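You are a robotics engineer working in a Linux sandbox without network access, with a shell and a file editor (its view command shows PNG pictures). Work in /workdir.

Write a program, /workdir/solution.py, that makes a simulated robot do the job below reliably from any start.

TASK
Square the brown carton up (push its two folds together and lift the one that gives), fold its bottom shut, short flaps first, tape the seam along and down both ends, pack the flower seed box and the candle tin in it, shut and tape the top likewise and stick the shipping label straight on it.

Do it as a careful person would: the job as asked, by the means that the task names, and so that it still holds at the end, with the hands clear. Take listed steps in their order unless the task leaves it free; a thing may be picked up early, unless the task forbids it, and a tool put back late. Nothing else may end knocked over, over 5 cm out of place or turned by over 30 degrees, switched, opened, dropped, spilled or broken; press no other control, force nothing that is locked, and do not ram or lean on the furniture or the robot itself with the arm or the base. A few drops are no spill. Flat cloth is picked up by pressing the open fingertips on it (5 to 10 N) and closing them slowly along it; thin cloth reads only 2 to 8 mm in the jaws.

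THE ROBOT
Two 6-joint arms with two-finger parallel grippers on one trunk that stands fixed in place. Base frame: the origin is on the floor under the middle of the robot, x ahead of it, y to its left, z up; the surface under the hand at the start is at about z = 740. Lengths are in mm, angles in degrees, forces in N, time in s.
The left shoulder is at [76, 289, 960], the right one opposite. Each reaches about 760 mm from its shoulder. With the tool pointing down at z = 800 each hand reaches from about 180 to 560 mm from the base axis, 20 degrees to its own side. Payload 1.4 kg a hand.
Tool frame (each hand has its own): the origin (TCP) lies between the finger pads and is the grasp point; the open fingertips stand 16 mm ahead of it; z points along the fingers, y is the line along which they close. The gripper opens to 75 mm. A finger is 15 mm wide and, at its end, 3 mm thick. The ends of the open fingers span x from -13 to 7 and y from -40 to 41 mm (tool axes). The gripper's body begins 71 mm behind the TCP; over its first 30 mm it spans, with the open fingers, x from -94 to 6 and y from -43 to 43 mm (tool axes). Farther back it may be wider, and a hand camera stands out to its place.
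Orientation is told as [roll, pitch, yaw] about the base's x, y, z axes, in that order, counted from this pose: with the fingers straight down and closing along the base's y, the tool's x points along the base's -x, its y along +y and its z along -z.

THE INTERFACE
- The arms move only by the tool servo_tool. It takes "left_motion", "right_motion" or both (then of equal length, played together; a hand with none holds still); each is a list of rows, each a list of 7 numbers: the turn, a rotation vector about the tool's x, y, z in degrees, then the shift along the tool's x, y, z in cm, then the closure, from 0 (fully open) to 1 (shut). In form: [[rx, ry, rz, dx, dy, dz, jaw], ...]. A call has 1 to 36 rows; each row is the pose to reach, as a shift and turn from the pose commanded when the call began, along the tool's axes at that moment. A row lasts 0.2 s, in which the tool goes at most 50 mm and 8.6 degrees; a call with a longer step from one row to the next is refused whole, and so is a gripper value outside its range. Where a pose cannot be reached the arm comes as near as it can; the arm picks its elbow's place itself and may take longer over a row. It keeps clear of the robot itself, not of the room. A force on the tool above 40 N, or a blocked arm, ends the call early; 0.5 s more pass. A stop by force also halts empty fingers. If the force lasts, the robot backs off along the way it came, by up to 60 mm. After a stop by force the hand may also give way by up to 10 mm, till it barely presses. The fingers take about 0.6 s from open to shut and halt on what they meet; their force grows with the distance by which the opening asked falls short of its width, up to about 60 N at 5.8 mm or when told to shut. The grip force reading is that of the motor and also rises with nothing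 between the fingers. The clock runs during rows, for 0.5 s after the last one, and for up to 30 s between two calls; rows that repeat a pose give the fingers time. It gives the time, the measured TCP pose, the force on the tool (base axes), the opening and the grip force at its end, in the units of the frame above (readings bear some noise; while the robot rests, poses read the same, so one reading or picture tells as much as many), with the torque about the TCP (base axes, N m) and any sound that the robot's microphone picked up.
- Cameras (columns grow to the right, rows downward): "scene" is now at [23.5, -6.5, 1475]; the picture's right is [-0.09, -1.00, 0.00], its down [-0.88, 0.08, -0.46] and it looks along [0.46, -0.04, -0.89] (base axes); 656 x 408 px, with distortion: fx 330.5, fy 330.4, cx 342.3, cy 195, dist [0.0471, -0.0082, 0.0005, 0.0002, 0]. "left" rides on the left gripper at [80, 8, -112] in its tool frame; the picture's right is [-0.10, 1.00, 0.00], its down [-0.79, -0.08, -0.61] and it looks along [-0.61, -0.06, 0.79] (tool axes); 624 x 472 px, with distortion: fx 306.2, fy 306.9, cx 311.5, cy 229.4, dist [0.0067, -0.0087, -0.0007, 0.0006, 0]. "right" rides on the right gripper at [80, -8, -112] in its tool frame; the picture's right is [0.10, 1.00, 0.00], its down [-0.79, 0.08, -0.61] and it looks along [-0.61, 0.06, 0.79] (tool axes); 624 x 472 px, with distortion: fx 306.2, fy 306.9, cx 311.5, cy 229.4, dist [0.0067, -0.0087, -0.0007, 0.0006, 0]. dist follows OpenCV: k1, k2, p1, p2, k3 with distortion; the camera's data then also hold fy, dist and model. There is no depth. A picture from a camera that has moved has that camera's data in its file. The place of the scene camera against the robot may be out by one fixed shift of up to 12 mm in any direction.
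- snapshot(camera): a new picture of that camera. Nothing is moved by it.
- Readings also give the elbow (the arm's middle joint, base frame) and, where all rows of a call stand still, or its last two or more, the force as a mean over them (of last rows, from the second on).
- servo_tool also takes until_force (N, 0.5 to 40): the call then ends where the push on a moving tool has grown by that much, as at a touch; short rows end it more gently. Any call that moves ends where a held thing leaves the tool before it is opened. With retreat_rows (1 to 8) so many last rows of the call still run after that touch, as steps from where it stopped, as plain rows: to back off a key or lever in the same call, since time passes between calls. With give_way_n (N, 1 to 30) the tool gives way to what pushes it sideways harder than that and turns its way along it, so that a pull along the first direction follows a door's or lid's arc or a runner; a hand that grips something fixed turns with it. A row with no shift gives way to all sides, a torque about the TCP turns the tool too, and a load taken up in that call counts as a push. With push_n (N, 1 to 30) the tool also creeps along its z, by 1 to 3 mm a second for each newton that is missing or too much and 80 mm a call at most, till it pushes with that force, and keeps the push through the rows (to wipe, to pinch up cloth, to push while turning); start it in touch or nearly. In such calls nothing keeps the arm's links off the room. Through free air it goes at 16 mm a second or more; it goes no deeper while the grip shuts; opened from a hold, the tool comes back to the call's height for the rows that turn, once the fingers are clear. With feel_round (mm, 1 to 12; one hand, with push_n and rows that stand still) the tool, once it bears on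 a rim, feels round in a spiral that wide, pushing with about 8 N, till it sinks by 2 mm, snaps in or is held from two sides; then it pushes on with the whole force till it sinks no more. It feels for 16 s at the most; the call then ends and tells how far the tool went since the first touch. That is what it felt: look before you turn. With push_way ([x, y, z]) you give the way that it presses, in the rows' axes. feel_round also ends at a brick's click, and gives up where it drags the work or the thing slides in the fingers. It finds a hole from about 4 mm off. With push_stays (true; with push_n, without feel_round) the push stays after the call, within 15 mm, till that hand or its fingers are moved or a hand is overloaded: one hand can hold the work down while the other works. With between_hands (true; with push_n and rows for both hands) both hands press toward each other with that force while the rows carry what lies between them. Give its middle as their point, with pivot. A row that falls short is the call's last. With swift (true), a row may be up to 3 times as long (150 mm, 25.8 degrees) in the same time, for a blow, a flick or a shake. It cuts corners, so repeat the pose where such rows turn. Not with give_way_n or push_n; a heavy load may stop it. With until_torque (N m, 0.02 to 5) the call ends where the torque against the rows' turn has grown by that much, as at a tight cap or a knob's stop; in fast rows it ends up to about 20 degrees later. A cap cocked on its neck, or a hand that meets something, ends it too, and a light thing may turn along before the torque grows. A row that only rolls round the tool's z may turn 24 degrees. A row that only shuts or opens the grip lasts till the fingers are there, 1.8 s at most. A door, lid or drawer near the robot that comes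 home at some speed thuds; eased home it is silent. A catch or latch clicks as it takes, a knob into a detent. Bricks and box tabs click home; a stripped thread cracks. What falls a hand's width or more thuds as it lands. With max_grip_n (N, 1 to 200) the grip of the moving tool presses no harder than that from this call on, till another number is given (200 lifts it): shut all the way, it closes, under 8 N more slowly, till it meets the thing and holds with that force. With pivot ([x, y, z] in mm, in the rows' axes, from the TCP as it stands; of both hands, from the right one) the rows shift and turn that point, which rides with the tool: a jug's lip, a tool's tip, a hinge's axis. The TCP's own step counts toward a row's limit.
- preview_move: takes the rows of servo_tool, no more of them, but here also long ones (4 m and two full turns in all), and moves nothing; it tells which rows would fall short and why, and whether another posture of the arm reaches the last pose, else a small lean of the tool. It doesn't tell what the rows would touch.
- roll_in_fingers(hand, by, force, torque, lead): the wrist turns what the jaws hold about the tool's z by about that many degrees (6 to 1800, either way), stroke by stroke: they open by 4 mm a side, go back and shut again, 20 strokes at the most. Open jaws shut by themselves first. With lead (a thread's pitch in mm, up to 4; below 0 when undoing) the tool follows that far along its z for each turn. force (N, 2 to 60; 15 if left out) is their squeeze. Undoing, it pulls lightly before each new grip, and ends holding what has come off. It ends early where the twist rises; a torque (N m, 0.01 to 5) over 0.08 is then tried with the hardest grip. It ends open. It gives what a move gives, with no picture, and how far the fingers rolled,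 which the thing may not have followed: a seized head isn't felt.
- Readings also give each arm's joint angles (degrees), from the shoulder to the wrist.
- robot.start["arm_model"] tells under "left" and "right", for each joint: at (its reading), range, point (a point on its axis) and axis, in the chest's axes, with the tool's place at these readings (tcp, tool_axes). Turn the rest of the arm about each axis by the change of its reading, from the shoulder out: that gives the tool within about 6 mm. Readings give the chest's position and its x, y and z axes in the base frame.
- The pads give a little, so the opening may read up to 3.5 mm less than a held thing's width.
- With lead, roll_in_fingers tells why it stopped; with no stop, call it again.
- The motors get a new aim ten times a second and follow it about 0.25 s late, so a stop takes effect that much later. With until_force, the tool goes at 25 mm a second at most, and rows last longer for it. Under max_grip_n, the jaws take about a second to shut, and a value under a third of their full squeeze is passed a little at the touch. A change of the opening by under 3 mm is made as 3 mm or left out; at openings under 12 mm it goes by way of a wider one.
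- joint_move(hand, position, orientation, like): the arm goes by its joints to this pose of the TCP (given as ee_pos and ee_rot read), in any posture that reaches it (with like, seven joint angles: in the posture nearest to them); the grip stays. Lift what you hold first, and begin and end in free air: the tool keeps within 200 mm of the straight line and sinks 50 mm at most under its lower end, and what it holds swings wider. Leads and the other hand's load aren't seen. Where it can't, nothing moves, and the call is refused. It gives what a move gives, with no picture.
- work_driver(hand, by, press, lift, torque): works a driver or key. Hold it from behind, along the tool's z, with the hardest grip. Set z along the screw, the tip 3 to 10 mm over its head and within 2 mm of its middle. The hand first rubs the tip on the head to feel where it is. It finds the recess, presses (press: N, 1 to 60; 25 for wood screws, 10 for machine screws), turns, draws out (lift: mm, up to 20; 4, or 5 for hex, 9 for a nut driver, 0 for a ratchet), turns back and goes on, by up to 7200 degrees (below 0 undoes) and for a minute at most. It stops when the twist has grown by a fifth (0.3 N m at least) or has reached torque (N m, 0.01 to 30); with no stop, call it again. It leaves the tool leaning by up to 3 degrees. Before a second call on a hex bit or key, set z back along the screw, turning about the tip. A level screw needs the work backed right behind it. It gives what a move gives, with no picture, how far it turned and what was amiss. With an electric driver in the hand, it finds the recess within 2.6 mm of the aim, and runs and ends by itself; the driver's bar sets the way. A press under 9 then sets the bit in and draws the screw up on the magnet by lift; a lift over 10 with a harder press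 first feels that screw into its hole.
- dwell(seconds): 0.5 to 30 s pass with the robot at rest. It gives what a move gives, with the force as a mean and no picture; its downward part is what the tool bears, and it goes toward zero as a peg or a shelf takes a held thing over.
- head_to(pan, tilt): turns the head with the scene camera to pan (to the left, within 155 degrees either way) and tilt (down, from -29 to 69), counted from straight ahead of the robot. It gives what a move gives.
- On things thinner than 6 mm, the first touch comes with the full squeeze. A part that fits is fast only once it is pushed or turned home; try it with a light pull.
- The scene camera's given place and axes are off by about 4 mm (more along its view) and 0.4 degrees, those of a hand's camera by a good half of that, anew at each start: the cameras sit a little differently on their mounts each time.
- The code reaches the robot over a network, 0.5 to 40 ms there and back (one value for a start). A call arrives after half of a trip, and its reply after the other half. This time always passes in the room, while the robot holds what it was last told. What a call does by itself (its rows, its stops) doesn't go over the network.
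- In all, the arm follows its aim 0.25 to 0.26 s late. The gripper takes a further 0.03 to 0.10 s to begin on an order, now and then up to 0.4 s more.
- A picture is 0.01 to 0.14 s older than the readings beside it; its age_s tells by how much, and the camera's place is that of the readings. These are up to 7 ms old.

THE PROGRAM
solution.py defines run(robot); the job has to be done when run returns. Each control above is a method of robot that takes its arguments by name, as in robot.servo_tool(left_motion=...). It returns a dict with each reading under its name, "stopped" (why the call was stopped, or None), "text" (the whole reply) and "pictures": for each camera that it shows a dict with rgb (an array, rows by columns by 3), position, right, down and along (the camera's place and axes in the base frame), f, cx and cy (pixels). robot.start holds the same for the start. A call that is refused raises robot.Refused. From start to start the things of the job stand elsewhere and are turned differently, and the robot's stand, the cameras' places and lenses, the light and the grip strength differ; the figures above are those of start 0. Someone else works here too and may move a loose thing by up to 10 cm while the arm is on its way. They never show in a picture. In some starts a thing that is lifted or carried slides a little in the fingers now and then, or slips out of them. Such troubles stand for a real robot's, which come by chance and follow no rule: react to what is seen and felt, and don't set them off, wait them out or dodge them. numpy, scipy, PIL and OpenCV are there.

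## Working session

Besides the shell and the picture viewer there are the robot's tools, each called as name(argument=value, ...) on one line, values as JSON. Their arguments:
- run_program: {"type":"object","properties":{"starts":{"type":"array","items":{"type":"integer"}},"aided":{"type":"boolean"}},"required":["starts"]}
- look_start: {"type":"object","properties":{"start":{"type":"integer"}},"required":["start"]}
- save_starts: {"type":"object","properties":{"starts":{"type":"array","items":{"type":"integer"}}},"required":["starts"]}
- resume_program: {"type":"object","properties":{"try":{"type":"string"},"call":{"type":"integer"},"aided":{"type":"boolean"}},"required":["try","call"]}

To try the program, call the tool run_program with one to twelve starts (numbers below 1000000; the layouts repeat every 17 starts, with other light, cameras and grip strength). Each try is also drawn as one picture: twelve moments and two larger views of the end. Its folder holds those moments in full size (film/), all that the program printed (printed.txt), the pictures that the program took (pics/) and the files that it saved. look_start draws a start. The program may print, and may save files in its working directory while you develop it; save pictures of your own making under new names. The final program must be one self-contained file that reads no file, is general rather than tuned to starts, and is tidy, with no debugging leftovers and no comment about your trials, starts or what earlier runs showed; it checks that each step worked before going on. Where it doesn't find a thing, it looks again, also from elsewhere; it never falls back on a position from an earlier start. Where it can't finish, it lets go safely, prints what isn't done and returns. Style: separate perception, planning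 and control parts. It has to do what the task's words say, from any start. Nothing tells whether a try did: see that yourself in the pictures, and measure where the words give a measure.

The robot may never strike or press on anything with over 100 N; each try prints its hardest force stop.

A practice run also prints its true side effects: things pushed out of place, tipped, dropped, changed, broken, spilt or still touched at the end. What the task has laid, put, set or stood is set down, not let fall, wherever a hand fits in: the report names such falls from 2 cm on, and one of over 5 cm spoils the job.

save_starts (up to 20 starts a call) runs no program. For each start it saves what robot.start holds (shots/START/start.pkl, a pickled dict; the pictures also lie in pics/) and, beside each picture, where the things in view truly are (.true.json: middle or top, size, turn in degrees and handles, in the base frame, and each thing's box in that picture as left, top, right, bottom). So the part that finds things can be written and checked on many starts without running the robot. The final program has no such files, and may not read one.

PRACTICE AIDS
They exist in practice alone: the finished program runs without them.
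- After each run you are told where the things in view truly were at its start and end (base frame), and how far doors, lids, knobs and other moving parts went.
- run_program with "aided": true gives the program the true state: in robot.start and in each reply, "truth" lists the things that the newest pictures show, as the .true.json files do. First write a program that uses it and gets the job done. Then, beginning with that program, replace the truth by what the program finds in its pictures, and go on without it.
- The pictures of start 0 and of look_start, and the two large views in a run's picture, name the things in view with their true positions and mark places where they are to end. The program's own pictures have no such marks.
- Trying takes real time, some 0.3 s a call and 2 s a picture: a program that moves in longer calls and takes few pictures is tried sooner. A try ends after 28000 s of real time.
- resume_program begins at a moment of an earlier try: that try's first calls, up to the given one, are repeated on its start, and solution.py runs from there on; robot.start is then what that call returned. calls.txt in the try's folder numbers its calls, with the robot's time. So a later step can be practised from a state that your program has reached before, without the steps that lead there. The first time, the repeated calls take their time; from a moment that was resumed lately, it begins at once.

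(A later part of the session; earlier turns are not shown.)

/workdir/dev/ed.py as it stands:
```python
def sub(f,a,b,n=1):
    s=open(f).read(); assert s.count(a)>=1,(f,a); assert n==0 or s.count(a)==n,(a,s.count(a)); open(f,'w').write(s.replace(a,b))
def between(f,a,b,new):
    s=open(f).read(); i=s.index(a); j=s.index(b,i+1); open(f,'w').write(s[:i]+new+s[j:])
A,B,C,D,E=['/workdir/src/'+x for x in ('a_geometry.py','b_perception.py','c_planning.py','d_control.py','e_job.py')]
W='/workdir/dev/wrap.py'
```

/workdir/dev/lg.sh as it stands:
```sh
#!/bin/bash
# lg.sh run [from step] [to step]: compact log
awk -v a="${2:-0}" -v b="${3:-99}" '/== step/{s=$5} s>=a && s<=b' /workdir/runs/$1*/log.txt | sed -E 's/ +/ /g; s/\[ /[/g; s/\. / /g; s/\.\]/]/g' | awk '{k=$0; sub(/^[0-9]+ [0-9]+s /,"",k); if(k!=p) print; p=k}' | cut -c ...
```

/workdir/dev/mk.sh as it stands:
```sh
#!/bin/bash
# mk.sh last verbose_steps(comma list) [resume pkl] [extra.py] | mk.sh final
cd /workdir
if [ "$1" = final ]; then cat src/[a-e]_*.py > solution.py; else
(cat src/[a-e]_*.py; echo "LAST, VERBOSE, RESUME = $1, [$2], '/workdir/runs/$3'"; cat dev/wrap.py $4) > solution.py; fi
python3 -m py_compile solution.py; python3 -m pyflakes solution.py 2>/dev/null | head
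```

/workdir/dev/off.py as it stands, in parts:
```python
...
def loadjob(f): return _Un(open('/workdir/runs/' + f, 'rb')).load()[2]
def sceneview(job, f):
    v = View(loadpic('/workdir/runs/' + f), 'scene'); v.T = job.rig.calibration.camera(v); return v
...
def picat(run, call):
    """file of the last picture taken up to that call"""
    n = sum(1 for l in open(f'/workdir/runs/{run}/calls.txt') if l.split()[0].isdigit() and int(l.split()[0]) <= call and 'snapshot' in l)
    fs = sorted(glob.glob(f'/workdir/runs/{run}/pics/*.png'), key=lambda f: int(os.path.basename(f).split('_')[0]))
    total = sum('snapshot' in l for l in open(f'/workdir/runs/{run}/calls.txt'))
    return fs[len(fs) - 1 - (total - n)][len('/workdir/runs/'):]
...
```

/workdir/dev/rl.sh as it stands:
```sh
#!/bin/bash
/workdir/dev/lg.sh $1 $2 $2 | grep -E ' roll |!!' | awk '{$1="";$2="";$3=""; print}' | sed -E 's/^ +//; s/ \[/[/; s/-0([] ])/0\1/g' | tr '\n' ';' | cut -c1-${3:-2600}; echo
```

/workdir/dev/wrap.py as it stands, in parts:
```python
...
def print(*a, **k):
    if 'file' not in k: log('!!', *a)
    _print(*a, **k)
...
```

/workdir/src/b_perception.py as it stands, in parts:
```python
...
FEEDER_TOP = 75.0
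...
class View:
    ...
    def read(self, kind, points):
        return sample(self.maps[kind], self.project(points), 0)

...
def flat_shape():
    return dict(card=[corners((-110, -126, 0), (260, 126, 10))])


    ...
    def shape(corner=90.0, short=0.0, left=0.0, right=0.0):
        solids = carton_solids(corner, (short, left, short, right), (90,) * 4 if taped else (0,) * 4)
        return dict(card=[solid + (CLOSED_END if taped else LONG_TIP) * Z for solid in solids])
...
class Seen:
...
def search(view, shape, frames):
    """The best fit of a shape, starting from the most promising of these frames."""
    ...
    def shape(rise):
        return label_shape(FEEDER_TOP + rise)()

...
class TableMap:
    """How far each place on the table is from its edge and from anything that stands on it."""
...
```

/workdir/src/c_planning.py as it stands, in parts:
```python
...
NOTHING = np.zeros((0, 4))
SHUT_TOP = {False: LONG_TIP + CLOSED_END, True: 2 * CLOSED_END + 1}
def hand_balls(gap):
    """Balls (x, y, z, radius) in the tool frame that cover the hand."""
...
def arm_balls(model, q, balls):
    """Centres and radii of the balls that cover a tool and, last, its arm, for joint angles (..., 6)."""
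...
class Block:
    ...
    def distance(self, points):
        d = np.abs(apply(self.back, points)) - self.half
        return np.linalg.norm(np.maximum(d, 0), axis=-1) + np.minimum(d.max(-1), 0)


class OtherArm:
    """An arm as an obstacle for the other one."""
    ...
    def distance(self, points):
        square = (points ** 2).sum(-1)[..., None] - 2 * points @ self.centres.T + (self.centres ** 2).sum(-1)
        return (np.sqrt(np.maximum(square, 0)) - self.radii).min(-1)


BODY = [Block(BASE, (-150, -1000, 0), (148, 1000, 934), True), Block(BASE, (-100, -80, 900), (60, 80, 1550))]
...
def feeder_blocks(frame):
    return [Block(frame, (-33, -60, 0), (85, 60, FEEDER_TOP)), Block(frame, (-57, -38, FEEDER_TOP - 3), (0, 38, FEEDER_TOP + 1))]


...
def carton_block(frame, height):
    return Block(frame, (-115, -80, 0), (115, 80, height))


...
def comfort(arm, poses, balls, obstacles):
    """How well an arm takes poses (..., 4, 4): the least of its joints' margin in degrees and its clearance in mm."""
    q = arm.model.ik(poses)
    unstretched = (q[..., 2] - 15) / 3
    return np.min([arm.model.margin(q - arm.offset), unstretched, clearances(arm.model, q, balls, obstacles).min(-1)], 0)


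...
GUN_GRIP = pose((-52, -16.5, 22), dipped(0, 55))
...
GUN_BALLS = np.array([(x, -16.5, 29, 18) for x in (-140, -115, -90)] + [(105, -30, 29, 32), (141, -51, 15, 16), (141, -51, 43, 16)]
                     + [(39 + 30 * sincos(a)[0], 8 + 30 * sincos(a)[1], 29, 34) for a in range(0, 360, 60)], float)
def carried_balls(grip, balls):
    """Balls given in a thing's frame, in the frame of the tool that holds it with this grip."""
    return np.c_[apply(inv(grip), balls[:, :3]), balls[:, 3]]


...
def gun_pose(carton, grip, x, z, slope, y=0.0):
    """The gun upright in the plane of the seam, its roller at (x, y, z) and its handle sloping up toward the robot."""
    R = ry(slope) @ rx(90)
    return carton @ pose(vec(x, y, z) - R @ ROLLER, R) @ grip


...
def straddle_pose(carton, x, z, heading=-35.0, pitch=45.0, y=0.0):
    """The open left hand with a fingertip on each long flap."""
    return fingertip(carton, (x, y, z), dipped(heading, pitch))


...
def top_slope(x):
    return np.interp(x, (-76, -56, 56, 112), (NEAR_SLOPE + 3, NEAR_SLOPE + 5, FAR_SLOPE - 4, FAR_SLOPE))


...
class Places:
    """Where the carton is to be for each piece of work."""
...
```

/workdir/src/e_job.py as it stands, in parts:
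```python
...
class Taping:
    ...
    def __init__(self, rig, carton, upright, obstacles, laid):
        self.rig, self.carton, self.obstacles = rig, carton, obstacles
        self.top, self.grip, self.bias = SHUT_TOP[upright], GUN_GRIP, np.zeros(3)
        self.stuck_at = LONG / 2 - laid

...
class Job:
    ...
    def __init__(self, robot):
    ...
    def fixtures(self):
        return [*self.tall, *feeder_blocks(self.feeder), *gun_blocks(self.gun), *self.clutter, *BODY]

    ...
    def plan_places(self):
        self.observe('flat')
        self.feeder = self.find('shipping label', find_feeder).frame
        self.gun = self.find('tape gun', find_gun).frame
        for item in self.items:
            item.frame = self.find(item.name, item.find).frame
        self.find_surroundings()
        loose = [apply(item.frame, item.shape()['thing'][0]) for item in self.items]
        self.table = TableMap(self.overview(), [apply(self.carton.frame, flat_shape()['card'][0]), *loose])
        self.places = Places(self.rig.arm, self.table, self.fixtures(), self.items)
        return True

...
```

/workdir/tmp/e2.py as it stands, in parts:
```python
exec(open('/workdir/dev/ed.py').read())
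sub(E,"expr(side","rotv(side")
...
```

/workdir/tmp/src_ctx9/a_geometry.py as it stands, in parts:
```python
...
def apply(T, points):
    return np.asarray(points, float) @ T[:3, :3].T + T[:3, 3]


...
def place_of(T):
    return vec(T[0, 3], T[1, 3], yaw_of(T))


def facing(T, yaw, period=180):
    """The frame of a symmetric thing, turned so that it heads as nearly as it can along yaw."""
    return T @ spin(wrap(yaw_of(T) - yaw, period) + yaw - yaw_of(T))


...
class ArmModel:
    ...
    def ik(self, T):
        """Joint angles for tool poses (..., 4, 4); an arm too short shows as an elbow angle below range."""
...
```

```bash
cd /workdir; dev/lg.sh 079 14 14; dev/mk.sh 15 "" 077_start27/state14.pkl
```

```text
762 841s == step 14 fold the top shut
763 841s pic LB=90 w=88 c[455, -60, 792] y-91 t90
763 841s find carton [378.9 -62.5 -90.7] [92 3 3 0] q0.82
770 851s pic BB=90 FB=90 LB=90 RB=90 w=88 c[455, -60, 792] y-91 t90
770 851s refit q0.79 d1
778 855s insist 0 4.5/3 4.5/1
780 856s insist 1 4.5/3 4.5/2
782 857s insist 1 4.5/4 4.5/2
790 861s insist -2 4.5/4 2.9/3
792 863s insist 1 4.5/3 2.9/2
800 867s insist -1 3.3/3 3.0/1
802 869s insist 1 3.3/3 3.0/2
810 873s insist 6 3.6/2 5.6/6
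820 903s pic LT=90 RT=88 w=88 c[455, -60, 792] y-91 t90
820 903s find carton [378.8 -62.6 -90.5] [92 88 2 -1] q0.86
825 912s pic BB=90 FB=90 LT=90 RT=88 w=88 c[455, -60, 792] y-91 t90
825 912s refit q0.88 d1
829 917s grip right 3.0
838 931s pic RT=88 w=88 c[438, -183, 792] y-167 t90
838 931s find carton [417.3 -111.6 12.6] [93 88 -5 2] q0.88
845 943s pic BB=90 FB=90 LB=90 LT=90 RT=88 w=88 c[438, -183, 792] y-167 t90
845 943s refit q0.80 d1
851 946s insist 2 7.0/2 7.0/1
853 947s insist 2 7.0/3 7.0/1
861 951s insist -3 4.7/3 4.8/4
865 953s insist 2 5.3/3 5.6/3
869 956s insist -1 5.6/3 5.5/2
879 972s pic BT=52 RT=88 w=88 c[438, -183, 792] y-167 t90
879 972s find carton [416.9 -111 13.1] [93 88 50 53] q0.89
879 972s !! end [879, 972.4]
```

resume_program(try="077_start27", call=855, aided=true)

```text
start 27: the program ran to its end; ended at 1050 s after 105 calls; force stops 0; side effects: none; picture: runs/080_start27/film.png
truly, at the start (base frame, mm): flower seed box middle [255.0, 47.0, 760.0], turned 131.0 degrees; brown carton inside top [291.0, -179.0, 818.0], turned -99.0 degrees; candle tin middle [417.0, 144.0, 761.0], turned 163.0 degrees; shipping label middle [525.0, 116.0, 815.0], turned -76.0 degrees; spare tape roll middle [335.0, 355.0, 764.0], turned -90.0 degrees; brown carton left bottom flap middle [257.0, -138.0, 748.0], turned to 0.0 degrees (shut 90.0, open 0.0); brown carton left wall middle [341.0, -152.0, 748.0], turned to 2.0 degrees (shut 90.0, open 0.0); brown carton front bottom flap middle [248.0, -172.0, 742.0], turned to 0.0 degrees (shut 90.0, open 0.0); brown carton left top flap middle [425.0, -165.0, 748.0], turned to 0.0 degrees (shut 90.0, open 0.0); brown carton front top flap middle [423.0, -200.0, 742.0], turned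 to 0.0 degrees (shut 90.0, open 0.0); brown carton back bottom flap middle [224.0, -320.0, 751.0], turned to 0.0 degrees (shut 90.0, open 0.0); brown carton back wall middle [312.0, -334.0, 751.0], turned to 178.0 degrees (shut 90.0, open 0.0); spare printer roll middle [555.0, 325.0, 780.0], turned -90.0 degrees; brown carton back top flap middle [399.0, -348.0, 751.0], turned to 0.0 degrees (shut 90.0, open 0.0); label feeder middle [550.0, 122.0, 777.0], turned -76.0 degrees
truly, at the end (base frame, mm): flower seed box middle [427.0, -159.0, 767.0], turned 9.0 degrees; candle tin middle [403.0, -97.0, 767.0], turned -158.0 degrees; shipping label middle [525.0, 116.0, 815.0], turned -76.0 degrees; spare tape roll middle [335.0, 355.0, 764.0], turned -90.0 degrees; green tape gun middle [441.0, -556.0, 769.0], turned 15.0 degrees; spare tape roll middle [415.0, -755.0, 764.0], turned -90.0 degrees; spare printer roll middle [555.0, 325.0, 780.0], turned -90.0 degrees; brown carton back top flap middle [409.0, -67.0, 868.0], turned to 50.1 degrees (shut 90.0, open 0.0); brown carton back wall middle [402.0, -38.0, 793.0], turned to 91.5 degrees (shut 90.0, open 0.0); label feeder middle [550.0, 122.0, 777.0], turned -76.0 degrees; brown carton right wall middle [312.0, -138.0, 793.0], turned to 88.5 degrees (shut 90.0, open 0.0); brown carton right top flap middle [349.0, -129.0, 839.0], turned to 90.5 degrees (shut 90.0, open 0.0); brown carton front top flap middle [434.0, -158.0, 866.0], turned to 52.5 degrees (shut 90.0, open 0.0)
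truly, parts that move: brown carton left bottom flap turns from 90 (shut) to 0 (open) degrees: 0 at the start, 0 to 141.7 on the way, 89.7 at the end; brown carton left wall turns from 90 (shut) to 0 (open) degrees: 2 at the start, 2 to 135 on the way, 88.5 at the end; brown carton front bottom flap turns from 90 (shut) to 0 (open) degrees: 0 at the start, -1.9 to 90.3 on the way, 90 at the end; brown carton left top flap turns from 90 (shut) to 0 (open) degrees: 0 at the start, 0 to 145 on the way, 88.2 at the end; brown carton front top flap turns from 90 (shut) to 0 (open) degrees: 0 at the start, -0.5 to 90.3 on the way, 52.5 at the end; brown carton back bottom flap turns from 90 (shut) to 0 (open) degrees: 0 at the start, -13.8 to 90.3 on the way, 89.9 at the end; brown carton back wall turns from 90 (shut) to 0 (open) degrees: 178 at the start, 45 to 178 on the way, 91.5 at the end; brown carton back top flap turns from 90 (shut) to 0 (open) degrees: 0 at the start, -7.4 to 86.6 on the way, 50.1 at the end
[14:855] end [960, 1049.6]
```

```bash
cd /workdir; dev/lg.sh 080 14 14; echo; dev/lg.sh 077_start37 8 8 | head -30; dev/lg.sh 077_start37 2 2 | tail -3
```

```text
855 924s == step 14 fold the top shut
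856 924s pic LB=90 w=89 c[468, -74, 792] y-90 t90
856 924s find carton [390.3 -77.7 -90.1] [91 2 2 1] q0.82
863 934s pic BB=90 FB=90 LB=90 RB=90 w=89 c[468, -74, 792] y-90 t90
863 934s refit q0.76 d0
871 938s insist 2 4.5/2 4.5/2
873 939s insist 2 4.5/2 4.5/3
875 940s insist 1 4.5/2 4.5/3
877 941s insist 1 4.5/3 4.5/3
879 943s insist 0 4.5/2 4.5/3
881 944s insist 0 4.5/1 4.5/3
883 946s insist -2 4.5/3 4.5/4
891 950s insist 3 5.7/4 5.4/4
901 980s pic LB=90 LT=88 RT=91 w=89 c[467, -74, 792] y-90 t90
901 980s find carton [390 -77.8 -90 ] [91 88 3 -1] q0.87
904 989s pic BB=90 FB=90 LB=90 LT=88 w=89 c[467, -74, 792] y-90 t90
904 989s refit q0.88 d1
908 994s grip right 3.2
917 1008s pic RT=90 w=89 c[440, -186, 792] y-167 t90
917 1008s find carton [418.9 -114.5 12.1] [92 86 -3 2] q0.88
924 1019s pic BB=90 FB=90 LB=90 LT=88 RT=90 w=89 c[440, -186, 792] y-167 t90
924 1019s refit q0.79 d0
934 1024s insist 2 7.0/2 7.0/1
936 1025s insist 2 7.0/3 7.0/2
944 1029s insist -2 5.1/3 5.1/4
948 1031s insist 3 5.4/3 5.8/3
950 1033s insist 1 5.4/3 5.8/1
960 1050s pic BT=50 FT=52 RT=90 w=88
960 1050s find carton [418.6 -115.4 12.7] [92 87 49 52] q0.92
960 1050s !! end [960, 1049.6]

252 358s == step 8 stand it bottom up
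252 358s find carton [412.5 -135.2 -0.4] [93] q0.94
252 358s observe lying
259 372s pic w=93 c[412, -134, 742] y-91 t0
259 372s refit q0.91 d0
263 378s grip right 3.6
274 396s pic BB=-2 w=86 c[319, -114, 742] y-92 t0
274 396s find carton [320.3 -116.7 -1.7] [87] q0.93
274 396s observe lying
275 396s SHORT right hand would fall short: row 31 (row 31: the arm would meet the robot's body; short by 13.0 mm and 3.0 degrees; no clear posture reaches the last pose from here; it d
276 396s SHORT right hand would fall short: row 27 (row 27: the arm would meet the robot's body; short by 13.0 mm and 3.0 degrees; no clear posture reaches the last pose from here; it d
277 396s SHORT right hand would fall short: row 28 (row 28: the arm would meet the robot's body; short by 14.0 mm and 3.0 degrees; no clear posture reaches the last pose from here; it d
278 396s SHORT right hand would fall short: row 31 (row 31: the arm would meet the robot's body; short by 13.0 mm and 3.0 degrees; no clear posture reaches the last pose from here; it d
279 396s SHORT right hand would fall short: row 27 (row 27: the arm would meet the robot's body; short by 13.0 mm and 3.0 degrees; no clear posture reaches the last pose from here; it d
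280 396s SHORT right hand would fall short: row 28 (row 28: the arm would meet the robot's body; short by 14.0 mm and 3.0 degrees; no clear posture reaches the last pose from here; it d
280 396s !! trouble: the right arm has no free way
281 396s pic BB=-2 w=86 c[319, -114, 742] y-92 t0
281 396s find carton [320.1 -116.6 -1.7] [87] q0.93
281 396s observe lying
282 396s SHORT right hand would fall short: row 31 (row 31: the arm would meet the robot's body; short by 13.0 mm and 3.0 degrees; no clear posture reaches the last pose from here; it d
283 396s SHORT right hand would fall short: row 27 (row 27: the arm would meet the robot's body; short by 14.0 mm and 3.0 degrees; no clear posture reaches the last pose from here; it d
284 396s SHORT right hand would fall short: row 28 (row 28: the arm would meet the robot's body; short by 14.0 mm and 3.0 degrees; no clear posture reaches the last pose from here; it d
285 396s SHORT right hand would fall short: row 31 (row 31: the arm would meet the robot's body; short by 13.0 mm and 3.0 degrees; no clear posture reaches the last pose from here; it d
286 396s SHORT right hand would fall short: row 27 (row 27: the arm would meet the robot's body; short by 14.0 mm and 3.0 degrees; no clear posture reaches the last pose from here; it d
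287 396s SHORT right hand would fall short: row 28 (row 28: the arm would meet the robot's body; short by 14.0 mm and 3.0 degrees; no clear posture reaches the last pose from here; it d
287 396s !! trouble: the right arm has no free way
288 396s pic BB=-2 w=86 c[319, -114, 742] y-92 t0
288 396s find carton [319.9 -116.5 -1.8] [87] q0.93
288 396s observe lying
289 396s SHORT right hand would fall short: row 31 (row 31: the arm would meet the robot's body; short by 13.0 mm and 3.0 degrees; no clear posture reaches the last pose from here; it d
51 66s find flower seed box [351.3 -41.9 -16 ] [] q0.89 true [350 -44 -15]
51 66s find candle tin [470.3 22.2 8.1] [] q0.82 true [468 21 -20]
51 66s plan_places [[405, -115, -90], [400, -125, -90], [420, -130, 0], [375, -60, -90], [430, -140, 8]]
```

```bash
cd /workdir; grep -n "class TableMap" -A48 src/b_perception.py; grep -n "def feeder_shape" -A12 src/b_perception.py; cat runs/074_start20/printed.txt; dev/lg.sh 074_start20 2 2 | tail -1;  dev/lg.sh 077_start37 2 2 | head -3; ls runs/077_start37/pics | tail -12
```

```text
384:class TableMap:
385-    """How far each place on the table is from its edge and from anything that stands on it."""
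386-    CELL, LOW = 5.0, vec(100, -900)
387-
388-    def __init__(self, view, ignored):
389-        xs, ys = np.arange(self.LOW[0], 950, self.CELL), np.arange(self.LOW[1], 700, self.CELL)
390-        grid = np.stack(np.broadcast_arrays(xs[:, None], ys[None], TABLE), -1)
391-        bare = cv2.blur(view.read('table', grid), (3, 3)) > 0
392-        cover = np.zeros(view.warm.shape, np.uint8)
393-        for solid in ignored:
394-            cv2.fillConvexPoly(cover, cv2.convexHull(view.project(solid).round().astype(np.int32)), 1)
395-        cover = cv2.dilate(cover, np.ones((9, 9), np.uint8)).astype(np.float32)
396-        top = cv2.convexHull(cv2.findNonZero(ndimage.binary_opening(bare, iterations=3).astype(np.uint8)))
397-        within = cv2.fillConvexPoly(np.zeros(bare.shape, np.uint8), top, 1) > 0
398-        free = (bare | (sample(cover, view.project(grid), 0) > 0.5)) & within
399-        self.free = ndimage.distance_transform_edt(free) * self.CELL
400-        self.inside = ndimage.distance_transform_edt(within) * self.CELL
401-
402-    def look_up(self, field, points):
403-        index = (np.asarray(points, float)[..., :2] - self.LOW) / self.CELL
404-        return ndimage.map_coordinates(field, np.moveaxis(index, -1, 0), order=1)
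405-
406-    def room(self, points):
407-        return self.look_up(self.free, points)
408-
409-    def from_edge(self, points):
410-        return self.look_up(self.inside, points)
411-
412-
413-# The flat carton is the target by which the arms and the cameras are calibrated.
414-
415-def flat_outline():
416-    """Edge points of the flat carton in its own frame: upper layer, lower layer, direction, outward."""
417-    left, right = -108.5, 258.5
418-    sides = [((left + 3, -SHORT_TIP, 7.5), (36, -SHORT_TIP, 11)), ((46, -LONG_TIP, 12.5), (right - 3, -LONG_TIP, 12.5)),
419-             ((right, 4 - LONG_TIP, 12.5), (right, -56, 12.5)), ((right + 4, -45, 12), (right + 4, 45, 12)),
420-             ((right, 56, 12.5), (right, LONG_TIP - 4, 12.5)), ((right - 3, LONG_TIP, 12.5), (46, LONG_TIP, 12.5)),
421-             ((36, SHORT_TIP, 11), (left + 3, SHORT_TIP, 7.5)), ((left, LONG_TIP - 4, 7), (left, 56, 7)),
422-             ((left - 3.5, 45, 7), (left - 3.5, -45, 7)), ((left, -56, 7), (left, 4 - LONG_TIP, 7))]
423-    upper, along = [], []
424-    for a, b in sides:
425-        n = round(math.dist(a, b) / 10)
426-        upper += list(np.linspace(a, b, n))
427-        along += [unit(np.subtract(b, a))] * n
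428-    upper, along = np.array(upper), np.array(along)
429-    lower = upper.copy()
430-    lower[:, 2] = 5 * np.clip((upper[:, 0] - 110) / 150, 0, 1)
431-    ends = np.abs(along[:, 0]) > 0.9
432-    lower[ends, 1] = np.sign(upper[ends, 1]) * np.where(upper[ends, 0] < 110, LONG_TIP, SHORT_TIP)
180:def feeder_shape():
181-    """The label on its feeder, in the label's frame; it overhangs toward -x."""
182-    return dict(pale=label_shape(FEEDER_TOP)()['pale'], thing=[corners((-33, -60, 0), (85, 60, FEEDER_TOP))],
183-                dark=[corners((-30, side * 41, FEEDER_TOP), (85, side * 60, FEEDER_TOP)) for side in (-1, 1)])
184-
185-
186-class Match:
187-    """Scores a shape against a part of a picture."""
188-
189-    def __init__(self, view, shape, frame, margin):
190-        self.view = view
191-        layers = shape()
192-        points = apply(frame, np.vstack([solid for solids in layers.values() for solid in solids]))
[0:0] [1:6] [2:53] [3:53] [4:92] [5:127] not done: bring the carton within reach
53 72s plan_places [[405, -115, -90], [400, -125, -90], [420, -140, 0], [375, -60, -90], [430, -140, 8]]
51 66s == step 2 plan the places
51 66s find carton [471 -235.7 -85.2] [] q0.97
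51 66s find shipping label [583.4 -18.5 0.7] [] q0.84 true [577 -19 -89]
289_scene.json
289_scene.png
305_scene.json
305_scene.png
312_scene.json
312_scene.png
319_scene.json
319_scene.png
326_scene.json
326_scene.png
333_scene.json
333_scene.png
```

```bash
cd /workdir; cat > tmp/e3.py <<'EOF'
exec(open('/workdir/dev/ed.py').read())
sub(B,'''from its edge and from anything that stands on it."""''','''from its edge and from anything that stands on it or overhangs it."""''')
sub(B,"    def __init__(self, view, ignored):","    def __init__(self, view, ignored, overhang):")
sub(B,"> 0.5)) & within\n","> 0.5)) & within & (overhang.distance(grid + FEEDER_TOP * Z) > 3)\n")
sub(E,"*loose])\n        self.places","*loose], feeder_blocks(self.feeder)[1])\n        self.places")
EOF
python3 tmp/e3.py; ls -d runs/07[2-7]*/state3.pkl; cat > tmp/pl.py <<'EOF'
exec(open('/workdir/dev/off.py').read())
import re
for f in sys.argv[1:]:
    run=f.split('/')[1]; job=loadjob(run+'/state3.pkl')
    call=int(re.search(r'\[3:(\d+)\]',open(f'runs/{run}/printed.txt').read())[1])
    v=sceneview(job,picat(run,call))
    job.__dict__.setdefault('clutter',[])
    loose = [apply(item.frame, item.shape()['thing'][0]) for item in job.items]
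    table=TableMap(v,[apply(job.carton.frame, flat_shape()['card'][0]), *loose],feeder_blocks(job.feeder)[1])
    p=Places(job.rig.arm,table,job.fixtures(),job.items)
    out=[]
    for k in ('flat', 'bottom_across', 'bottom_along', 'top_across', 'top_along'):
        a,b=[place_of(getattr(q,k)).round().astype(int).tolist() for q in (job.places,p)]
        out.append(str(b) if a==b else f'{a}->{b}')
    print(run,int(run.split('start')[1])%17,place_of(job.feeder).round(),*out)
EOF
python3 tmp/pl.py runs/07[2-7]*/state3.pkl | tr -d ','
```

```text
runs/072_start17/state3.pkl
runs/072_start19/state3.pkl
runs/072_start21/state3.pkl
runs/072_start23/state3.pkl
runs/072_start30/state3.pkl
runs/074_start19/state3.pkl
runs/074_start20/state3.pkl
runs/074_start22/state3.pkl
runs/074_start24/state3.pkl
runs/074_start25/state3.pkl
runs/074_start30/state3.pkl
runs/077_start26/state3.pkl
runs/077_start27/state3.pkl
runs/077_start28/state3.pkl
runs/077_start29/state3.pkl
runs/077_start31/state3.pkl
runs/077_start32/state3.pkl
runs/077_start33/state3.pkl
runs/077_start36/state3.pkl
runs/077_start37/state3.pkl
072_start17 0 [526. 152. -24.] [405 -95 -80] [400 -125 -90] [420 -130 0] [385 -70 -90]->[385 -60 -90] [420 -110 12]
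072_start19 2 [615.  59. -23.] [405 -115 -90] [400 -125 -90] [420 -130 0] [385 -70 -90]->[385 -60 -90] [420 -110 12]
072_start21 4 [565.  89. -33.] [395 -115 -95] [400 -125 -90] [420 -130 0] [385 -70 -90] [420 -110 12]
072_start23 6 [433. 130.  36.] [405 -195 -110] [400 -125 -90] [420 -130 0] [385 -70 -90]->[365 -70 -90] [420 -110 12]
072_start30 13 [532.  23. -14.] [365 -135 -85]->[395 -175 -90] [400 -125 -90]->[400 -145 -90] [420 -140 0] [385 -70 -90]->[365 -80 -90] [430 -160 8]
074_start19 2 [615.  59. -23.] [405 -115 -90] [400 -125 -90] [420 -130 0] [385 -60 -90] [420 -110 12]
074_start20 3 [581. -19.   1.] [405 -115 -90]->[395 -175 -100] [400 -125 -90] [420 -140 0]->[420 -170 0] [375 -60 -90] [430 -140 8]->[430 -170 4]
074_start22 5 [653. -63.  31.] [435 -115 -90] [400 -125 -90] [420 -130 0]->[430 -130 0] [385 -50 -90]->[395 -40 -90] [430 -130 8]
074_start24 7 [622.  59.   8.] [405 -115 -90] [400 -125 -90] [420 -130 0] [385 -70 -90] [420 -110 12]
074_start25 8 [569. 126.  10.] [405 -115 -90] [400 -125 -90] [420 -130 0] [385 -60 -90] [420 -110 12]
074_start30 13 [531.  23. -14.] [395 -175 -90] [400 -125 -90]->[400 -145 -90] [420 -140 0] [385 -70 -90]->[365 -80 -90] [430 -160 8]
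077_start26 9 [593.  66. -24.] [455 -135 -90]->[435 -125 -90] [410 -125 -90]->[400 -125 -90] [420 -130 0] [385 -70 -90] [430 -110 12]
077_start27 10 [525. 115.  14.] [405 -95 -85] [400 -125 -90] [420 -130 0] [385 -70 -90] [420 -110 12]
077_start28 11 [525. 145. -22.] [395 -115 -90] [400 -125 -90] [420 -130 0] [375 -60 -90] [420 -110 12]
077_start29 12 [594.  70.   4.] [405 -115 -95] [400 -125 -90] [420 -130 0] [385 -70 -90] [420 -110 12]
077_start31 14 [655.  18.  -4.] [435 -115 -90] [400 -125 -90] [420 -130 0] [385 -70 -90] [430 -130 8]
077_start32 15 [536. 190. -11.] [395 -115 -95] [400 -125 -90] [420 -130 0] [385 -60 -90] [420 -110 12]
077_start33 16 [539.  21.  32.] [395 -145 -90]->[395 -185 -95] [400 -125 -90]->[390 -145 -90] [410 -130 0]->[420 -140 0] [385 -70 -90]->[375 -70 -82] [410 -110 12]->[420 -150 8]
077_start36 2 [624.  65. -23.] [405 -115 -90] [400 -125 -90] [420 -130 0] [385 -60 -90] [420 -110 12]
077_start37 3 [583. -19.   1.] [405 -115 -90]->[395 -175 -100] [400 -125 -90] [420 -130 0]->[420 -170 0] [375 -60 -90] [430 -140 8]->[430 -170 4]
```

```bash
cd /workdir; dev/lg.sh 077_start31 5 5 | head -14; echo; dev/lg.sh 077_start36 10 10 | grep -v " roll " | head -40; dev/rl.sh 077_start36 10 1800
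```

```text
140 177s == step 5 bring the carton within reach
140 177s find carton [543.9 -337.8 -115.3] [] q0.94
150 189s settle ('left', '484,-212,774', 'lag', '6,-8,10', '50,86,17,36,90,1') ('right', '530,-590,776', 'lag', '0,0,1', '-32,62,58,35,89,-3')
150 189s !! trouble: the left hand is held up by something
163 204s pic w=2 c[545, -339, 742] y-114 t0
163 204s find carton [541.9 -339.2 -114.2] [] q0.94
171 215s settle ('left', '480,-214,774', 'lag', '6,-8,9', '51,87,14,38,90,1') ('right', '533,-592,776', 'lag', '1,0,4', '-32,63,57,35,89,-4')
171 215s !! trouble: the left hand is held up by something
184 229s pic w=2 c[544, -339, 742] y-113 t0
184 229s find carton [540.9 -340.1 -114.1] [] q0.94
194 241s settle ('left', '479,-215,774', 'lag', '6,-8,9', '51,84,21,34,89,1') ('right', '532,-593,776', 'lag', '1,1,2', '-32,63,57,36,89,-4')
194 241s !! trouble: the left hand is held up by something
207 256s pic w=2 c[544, -339, 742] y-113 t0
207 256s find carton [540.5 -339.7 -114 ] [] q0.94

389 501s == step 10 tape the bottom
389 501s find carton [420.9 -132.9 1.8] [88 84 53 52] q0.87
389 501s find tape gun [554 -649.8 30.6] [] q0.71
396 512s refit q0.81 d14
396 512s approach right tape gun [561.6 -639.2 30.3]
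402 515s refit q0.63 d8
410 522s grip right 31.9
418 527s insist 9 [-3 2 0]
427 535s pic BB=53 FB=53 RB=90 w=88 c[423, -55, 866] y-179 t90
427 535s find carton [421.3 -132.9 1.7] [88 82 53 54] q0.87
427 535s find tape gun [537.1 -650.2 14.6] [] q0.72
437 543s refit q0.78 d13
437 543s approach right tape gun [548.9 -649.2 14 ]
443 547s refit q0.68 d8
451 552s grip right 22.0
469 574s pic BB=53 FB=53 LB=89 RB=90 w=88 c[423, -55, 866] y-179 t90
469 574s refit q0.65 d22
469 574s roller off [2.9 -6.9 4.3]
470 574s pic BB=53 FB=53 LB=89 RB=90 w=88 c[423, -55, 866] y-179 t90
470 574s refit q0.88 d1
515 604s SHORT left hand would fall short: row 3, 4 (row 3: the arm would meet the other arm; short by 10.0 mm and 2.0 degrees; no clear posture reaches the last pose from here; it does
517 605s SHORT left hand would fall short: row 1, 2 (row 1: the arm would meet the other arm; short by 26.0 mm and 2.0 degrees; another posture of the arm reaches the last pose)
519 606s SHORT right hand would fall short: row 1, 2 (row 1: the arm would meet the other arm; short by 9.0 mm and 1.0 degrees; no clear posture reaches the last pose from here)
522 607s SHORT right hand would fall short: row 1, 2 (row 1: the arm would meet the other arm; short by 27.0 mm and 1.0 degrees; no clear posture reaches the last pose from here)
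525 609s SHORT right hand would fall short: row 1, 2, 3 (row 1: the arm would meet the other arm; short by 19.0 mm and 0.0 degrees; no clear posture reaches the last pose from here)
528 610s SHORT right hand would fall short: row 1, 2, 3 (row 1: the arm would meet the other arm; short by 29.0 mm and 0.0 degrees; no clear posture reaches the last pose from here)
531 612s SHORT right hand would fall short: row 1, 2, 3 (row 1: the arm would meet the other arm; short by 39.0 mm and 1.0 degrees; no clear posture reaches the last pose from here)
534 613s SHORT right hand would fall short: row 1, 2, 3, 4 (row 1: the arm would meet the other arm; short by 31.0 mm and 1.0 degrees; no clear posture reaches the last pose from here)
537 615s SHORT right hand would fall short: row 1, 2, 3, 4, 5 (row 1: the arm would meet the other arm; short by 32.0 mm and 2.0 degrees; another posture of the arm reaches the last pos
540 616s SHORT right hand would fall short: row 1, 2, 3, 4, 5, 6, 7, 8, 9 (row 1: the arm would meet the other arm; short by 29.0 mm and 4.0 degrees; another posture of the arm reaches 
545 619s SHORT right hand would fall short: row 1, 2, 3, 4 (row 1: the arm would meet the other arm; short by 7.0 mm and 2.0 degrees; no clear posture reaches the last pose from here)
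548 620s SHORT right hand would fall short: row 1, 2 (row 1: the arm would meet the other arm; short by 33.0 mm and 7.0 degrees; no clear posture reaches the last pose from here)
551 622s SHORT right hand would fall short: row 1, 2, 3 (row 1: the arm would meet the other arm; short by 26.0 mm and 3.0 degrees; no clear posture reaches the last pose from here)
554 623s SHORT right hand would fall short: row 1, 2, 3 (row 1: the arm would meet the other arm; short by 37.0 mm and 3.0 degrees; no clear posture reaches the last pose from here)
557 625s SHORT right hand would fall short: row 1, 2, 3 (row 1: the arm would meet the other arm; short by 44.0 mm and 2.0 degrees; no clear posture reaches the last pose from here)
560 626s SHORT right hand would fall short: row 1, 2, 3, 4 (row 1: the arm would meet the other arm; short by 45.0 mm and 2.0 degrees; no clear posture reaches the last pose from here)
563 628s SHORT right hand would fall short: row 1, 2, 3, 4, 5, 6, 7 (row 1: the arm would meet the other arm; short by 42.0 mm and 6.0 degrees; another posture of the arm reaches the la
568 630s SHORT right hand would fall short: row 4 (row 4: the arm would meet the other arm; short by 18.0 mm and 4.0 degrees; no clear posture reaches the last pose from here; it does w
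571 632s SHORT right hand would fall short: row 1, 2 (row 1: the arm would meet the other arm; short by 23.0 mm and 5.0 degrees; no clear posture reaches the last pose from here)
574 634s SHORT right hand would fall short: row 1, 2, 3 (row 1: the arm would meet the other arm; short by 16.0 mm and 2.0 degrees; no clear posture reaches the last pose from here)
122 -52[135 1 -49];125 -52[130 2 -48];125 -42[127 -1 -39];125 -32[126 -1 -29] r;125 -22[126 -1 -20];125 -12[126 -1 -9];127 -10[132 -1 -9];127 16[133 3 19];102 16[107 0 14];102 9[106 0 6];102 9[104 -1 3] r;90 9[89 2 3] r;78 9[78 0 3] r;66 9[64 0 3];56 9[59 0 3] r;44 9[60 -1 3];32 9[62 -2 3] r;20 9[63 -3 3];8 9[65 -3 3];-4 9[65 -4 3];-16 9[66 -4 3];-16 18[66 -4 3];44 16[68 -3 3];44 9[69 -2 7];44 9[68 -6 3];32 9[69 -6 3];20 9[69 -6 3];8 9[69 -7 3];-4 9[69 -6 3];-4 18[69 -7 3];56 16[69 -7 3];56 9[68 20 8];56 9[68 12 3];44 9[68 12 3];32 9[70 12 3];20 9[71 12 3];8 9[73 11 3];8 18[74 11 3];68 16[76 5 3];68 9[66 -23 5];68 9[67 -17 0];56 9[64 -10 2];44 9[62 -9 3];32 9[61 -8 3] r;20 9[61 -8 3];8 9[61 -8 3];-4 9[61 -8 3];-16 9[62 -8 3] r;-28 9[62 -8 3];-40 9[62 -8 3];-52 9[62 -8 3];-64 9[62 -9 3];trouble: the tape does not come off the roll;trouble: the right hand is held up by something;trouble: the right hand is held up by something;trouble: the right hand is held up by something;trouble: the right hand is held up by something;not done: tape the bottom;
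```

```bash
cd /workdir; grep -l "meet the other arm" runs/0[67]*/log.txt | while read f; do echo $f $(grep -c "meet the other arm" $f) $(grep -m2 "meet the other arm" $f | cut -c1-110 | tr '\n' '|'); done | cut -c1-260; cat > tmp/cl.py <<'EOF'
exec(open('/workdir/dev/off.py').read())
def gap(job,L,R):
    l,r=job.rig.left,job.rig.right
    o=OtherArm(r.model,r.model.ik(R),21,NOTHING)
    c,rad=arm_balls(l.model,l.model.ik(L),hand_balls(75))
    d=np.linalg.norm(c[:,None]-o.centres,axis=-1)-o.radii-rad[:,None]
    i,j=np.unravel_index(d.argmin(),d.shape)
    return f'{d.min():.0f}({i-len(c)},{j-len(o.radii)})'
for run in sys.argv[1:]:
    job=loadjob(run+'/state10.pkl'); C=facing(job.carton.frame,0); top=SHUT_TOP[False]
    print(run,place_of(C))
    for x in (78,66,56):
        R=gun_pose(C,GUN_GRIP,x,top+9,top_slope(x))
        print('  ',x,[gap(job,L,R) for L in (straddle_pose(C,-20,top+2),straddle_pose(C,-20,top+8),straddle_pose(C,-35,top+29),straddle_pose(C,-50,top+50),straddle_pose(C,-35,top+65,y=75),straddle_pose(C,-20,top+80,y=150))])
EOF
python3 tmp/cl.py 077_start36 077_start28 077_start26; grep -n "^51[0-9]\|^50[6-9]" runs/077_start36/calls.txt | cut -c1-200
```

```text
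runs/071_start18/log.txt 1 1470 1541s SHORT left hand would fall short: row 19 (row 19: the arm would meet the other arm; short by 7.0 mm|
runs/072_start17/log.txt 2 1187 1225s SHORT left hand would fall short: row 17, 18, 19 (row 17: the arm would meet the other arm; short b|1190 1230s SHORT left hand would fall short: row 1, 2 (row 1: the arm would meet the other arm; short by 20.0 |
runs/072_start21/log.txt 1 1216 1257s SHORT left hand would fall short: row 19 (row 19: the arm would meet the other arm; short by 4.0 mm|
runs/072_start23/log.txt 1 1067 1148s SHORT left hand would fall short: row 19 (row 19: the arm would meet the other arm; short by 4.0 mm|
runs/077_start36/log.txt 35 515 604s SHORT left hand would fall short: row 3, 4 (row 3: the arm would meet the other arm; short by 10.0 mm|517 605s SHORT left hand would fall short: row 1, 2 (row 1: the arm would meet the other arm; short by 26.0 mm|
077_start36 [ 421.3 -132.9    1.6]
   78 ['49(-30,-22)', '45(-30,-22)', '38(-31,-22)', '41(-31,-22)', '71(-60,-22)', '101(-59,-22)']
   66 ['41(-32,-21)', '37(-32,-21)', '30(-31,-22)', '29(-31,-22)', '57(-60,-22)', '91(-59,-22)']
   56 ['36(-32,-21)', '31(-32,-21)', '23(-33,-21)', '19(-31,-22)', '47(-60,-22)', '85(-59,-22)']
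077_start28 [ 417.3 -129.6   -1. ]
   78 ['49(-30,-22)', '45(-30,-22)', '38(-31,-22)', '41(-31,-22)', '71(-60,-22)', '101(-59,-22)']
   66 ['41(-32,-21)', '37(-32,-21)', '30(-31,-22)', '29(-31,-22)', '57(-60,-22)', '91(-59,-22)']
   56 ['36(-32,-21)', '31(-32,-21)', '23(-33,-21)', '19(-31,-22)', '47(-60,-22)', '85(-59,-22)']
077_start26 [ 414.1 -129.3    0.5]
   78 ['49(-30,-22)', '45(-30,-22)', '38(-31,-22)', '41(-31,-22)', '71(-60,-22)', '101(-59,-22)']
   66 ['41(-32,-21)', '37(-32,-21)', '30(-31,-22)', '29(-31,-22)', '57(-60,-22)', '91(-59,-22)']
   56 ['36(-32,-21)', '31(-32,-21)', '23(-33,-21)', '19(-31,-22)', '47(-60,-22)', '85(-59,-22)']
506:506 599.9 s servo_tool
507:507 599.9 s preview_move
508:508 600.9 s servo_tool
509:509 600.9 s preview_move
510:510 601.8 s servo_tool
511:511 601.9 s preview_move
512:512 602.8 s servo_tool
513:513 602.8 s preview_move
514:514 603.7 s servo_tool
515:515 603.8 s preview_move
516:516 604.9 s servo_tool
517:517 605.0 s preview_move
518:518 605.7 s servo_tool
519:519 605.8 s preview_move
```

View /workdir/runs/077_start36/film.png

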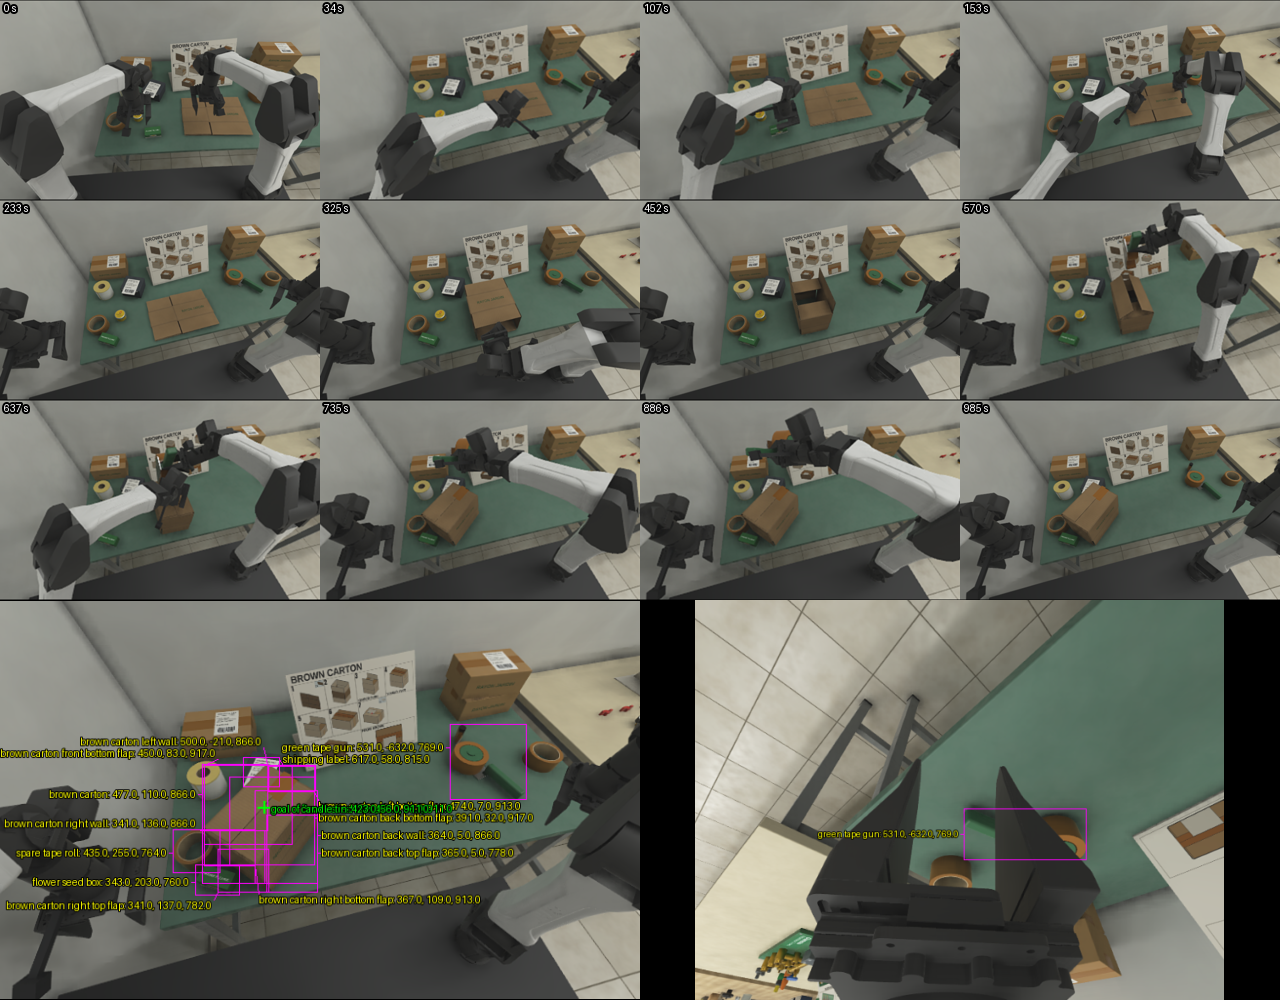

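```bash
cd /workdir; cat > tmp/cl.py <<'EOF'
exec(open('/workdir/dev/off.py').read())
def gap(job,L,R,gun=False):
    l,r=job.rig.left,job.rig.right
    o=OtherArm(r.model,r.model.ik(R),21,carried_balls(GUN_GRIP,GUN_BALLS) if gun else NOTHING)
    c,rad=arm_balls(l.model,l.model.ik(L),hand_balls(75))
    d=np.linalg.norm(c[:,None]-o.centres,axis=-1)-o.radii-rad[:,None]
    return int(d.min())
job=loadjob('077_start36/state10.pkl')
for C,top in ((facing(job.carton.frame,0),SHUT_TOP[False]),(job.places.top_along,SHUT_TOP[True])):
    R=gun_pose(C,GUN_GRIP,62,top+9,top_slope(62))
    for h,p in ((-35,45),(-45,45),(-35,40),(-45,40),(-55,40)):
        print(h,p,[(x,gap(job,straddle_pose(C,x,top+8,h,p),R),gap(job,straddle_pose(C,x,top+8,h,p),R,True),int(comfort(job.rig.left,straddle_pose(C,x,top+2,h,p),hand_balls(75),[*BODY,carton_block(C,top-40)]))) for x in (-10,-20,-35)])
    print('exit',[(gap(job,L,R),gap(job,L,R,True)) for L in (straddle_pose(C,-25,top+14,y=10),straddle_pose(C,-30,top+22,y=30),straddle_pose(C,-30,top+35,y=60),straddle_pose(C,-20,top+80,y=150))])
    for x in (-76,-100):
        R=gun_pose(C,GUN_GRIP,x,top+9,top_slope(x))
        print('second',x,[(gap(job,L,R),gap(job,L,R,True)) for L in (straddle_pose(C,58,top+35,-65,40),straddle_pose(C,58,top+2,-65,40))])
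EOF
python3 tmp/cl.py; grep -n "joint_move\|refused" runs/077_start36/calls.txt | head -5; dev/lg.sh 077_start36 10 10 | grep "settle" | head -3;  dev/lg.sh 077_start27 10 10 | grep -v " roll " | head -50
```

```text
-35 45 [(-10, 30, 5, 20), (-20, 34, 13, 21), (-35, 41, 26, 22)]
-45 45 [(-10, 30, 0, 21), (-20, 33, 7, 22), (-35, 37, 17, 23)]
-35 40 [(-10, 38, 15, 23), (-20, 43, 23, 24), (-35, 50, 36, 25)]
-45 40 [(-10, 37, 8, 24), (-20, 41, 16, 25), (-35, 46, 26, 26)]
-55 40 [(-10, 36, 2, 24), (-20, 38, 7, 25), (-35, 41, 15, 26)]
exit [(37, 24), (40, 40), (49, 49), (88, 88)]
second -76 [(131, 27), (133, 32)]
second -100 [(153, 45), (152, 53)]
-35 45 [(-10, 30, 5, 25), (-20, 34, 13, 25), (-35, 41, 26, 25)]
-45 45 [(-10, 30, 0, 26), (-20, 33, 7, 26), (-35, 37, 17, 27)]
-35 40 [(-10, 38, 15, 27), (-20, 43, 23, 27), (-35, 50, 36, 28)]
-45 40 [(-10, 37, 8, 28), (-20, 41, 16, 28), (-35, 46, 26, 29)]
-55 40 [(-10, 36, 2, 29), (-20, 38, 7, 29), (-35, 41, 15, 30)]
exit [(37, 24), (40, 40), (49, 49), (88, 88)]
second -76 [(131, 27), (137, 32)]
second -100 [(153, 45), (159, 53)]
521:521 607.2 s joint_move
524:524 608.7 s joint_move
527:527 610.2 s joint_move
530:530 611.8 s joint_move
533:533 613.3 s joint_move
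693 737s settle ('right', '488,4,1131', 'lag', '-43,42,-32', '38,2,101,12,99,118')
759 811s settle ('right', '487,4,1131', 'lag', '-42,45,-31', '38,2,102,12,100,118')
820 882s settle ('right', '487,4,1131', 'lag', '-41,41,-30', '38,2,101,13,99,118')
440 562s == step 10 tape the bottom
440 562s find carton [422 -130.5 -0.2] [89 80 54 52] q0.89
440 562s find tape gun [443.4 -559.5 14 ] [] q0.75
450 573s refit q0.76 d12
450 573s approach right tape gun [455.1 -557.4 14 ]
456 576s refit q0.65 d8
464 581s grip right 21.8
483 602s pic BB=53 FB=53 LB=88 RB=89 w=89 c[424, -51, 866] y-179 t90
483 602s refit q0.42 d28
483 602s roller off [4.6 34.6 -2.5]
484 602s pic BB=53 FB=53 LB=88 RB=89 w=89 c[424, -51, 866] y-179 t90
484 602s refit q0.88 d0
604 685s settle ('right', '397,-588,797', 'lag', '-11,-3,-19', '-47,39,98,25,55,-57')
604 685s !! trouble: the right hand is held up by something
620 695s settle ('right', '397,-588,797', 'lag', '-11,6,-20', '-47,38,98,24,56,-57')
620 695s !! trouble: the right hand is held up by something
634 704s settle ('right', '397,-588,797', 'lag', '-4,6,-14', '-47,38,98,26,57,-57')
634 704s !! trouble: the right hand is held up by something
648 713s settle ('right', '397,-588,797', 'lag', '-4,5,-14', '-47,38,98,26,57,-57')
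648 713s !! trouble: the right hand is held up by something
652 718s STOP stopped in row 7 (right hand): the held thing left the tool; the commanded pose is now the measured one
653 719s !! trouble: stopped in row 7 (right hand): the held thing left the tool
662 726s pic BB=90 FB=90 RB=90 w=89 c[425, -51, 866] y-179 t90
662 726s find carton [423.4 -130.5 -0.1] [89 88 87 85] q0.93
662 726s tape length 67
662 726s find tape gun [389.6 -554.1 -0.4] [] q0.78
670 736s refit q0.76 d11
670 736s approach right tape gun [399.4 -555 0.2]
676 739s refit q0.66 d7
682 743s grip right 21.8
703 758s pic BB=90 FB=90 RB=90 w=89 c[425, -51, 866] y-179 t90
703 758s find carton [423.3 -130.4 -0.1] [89 88 87 85] q0.93
703 758s tape length 67
703 758s find tape gun [435 -559.1 15.2] [] q0.76
```

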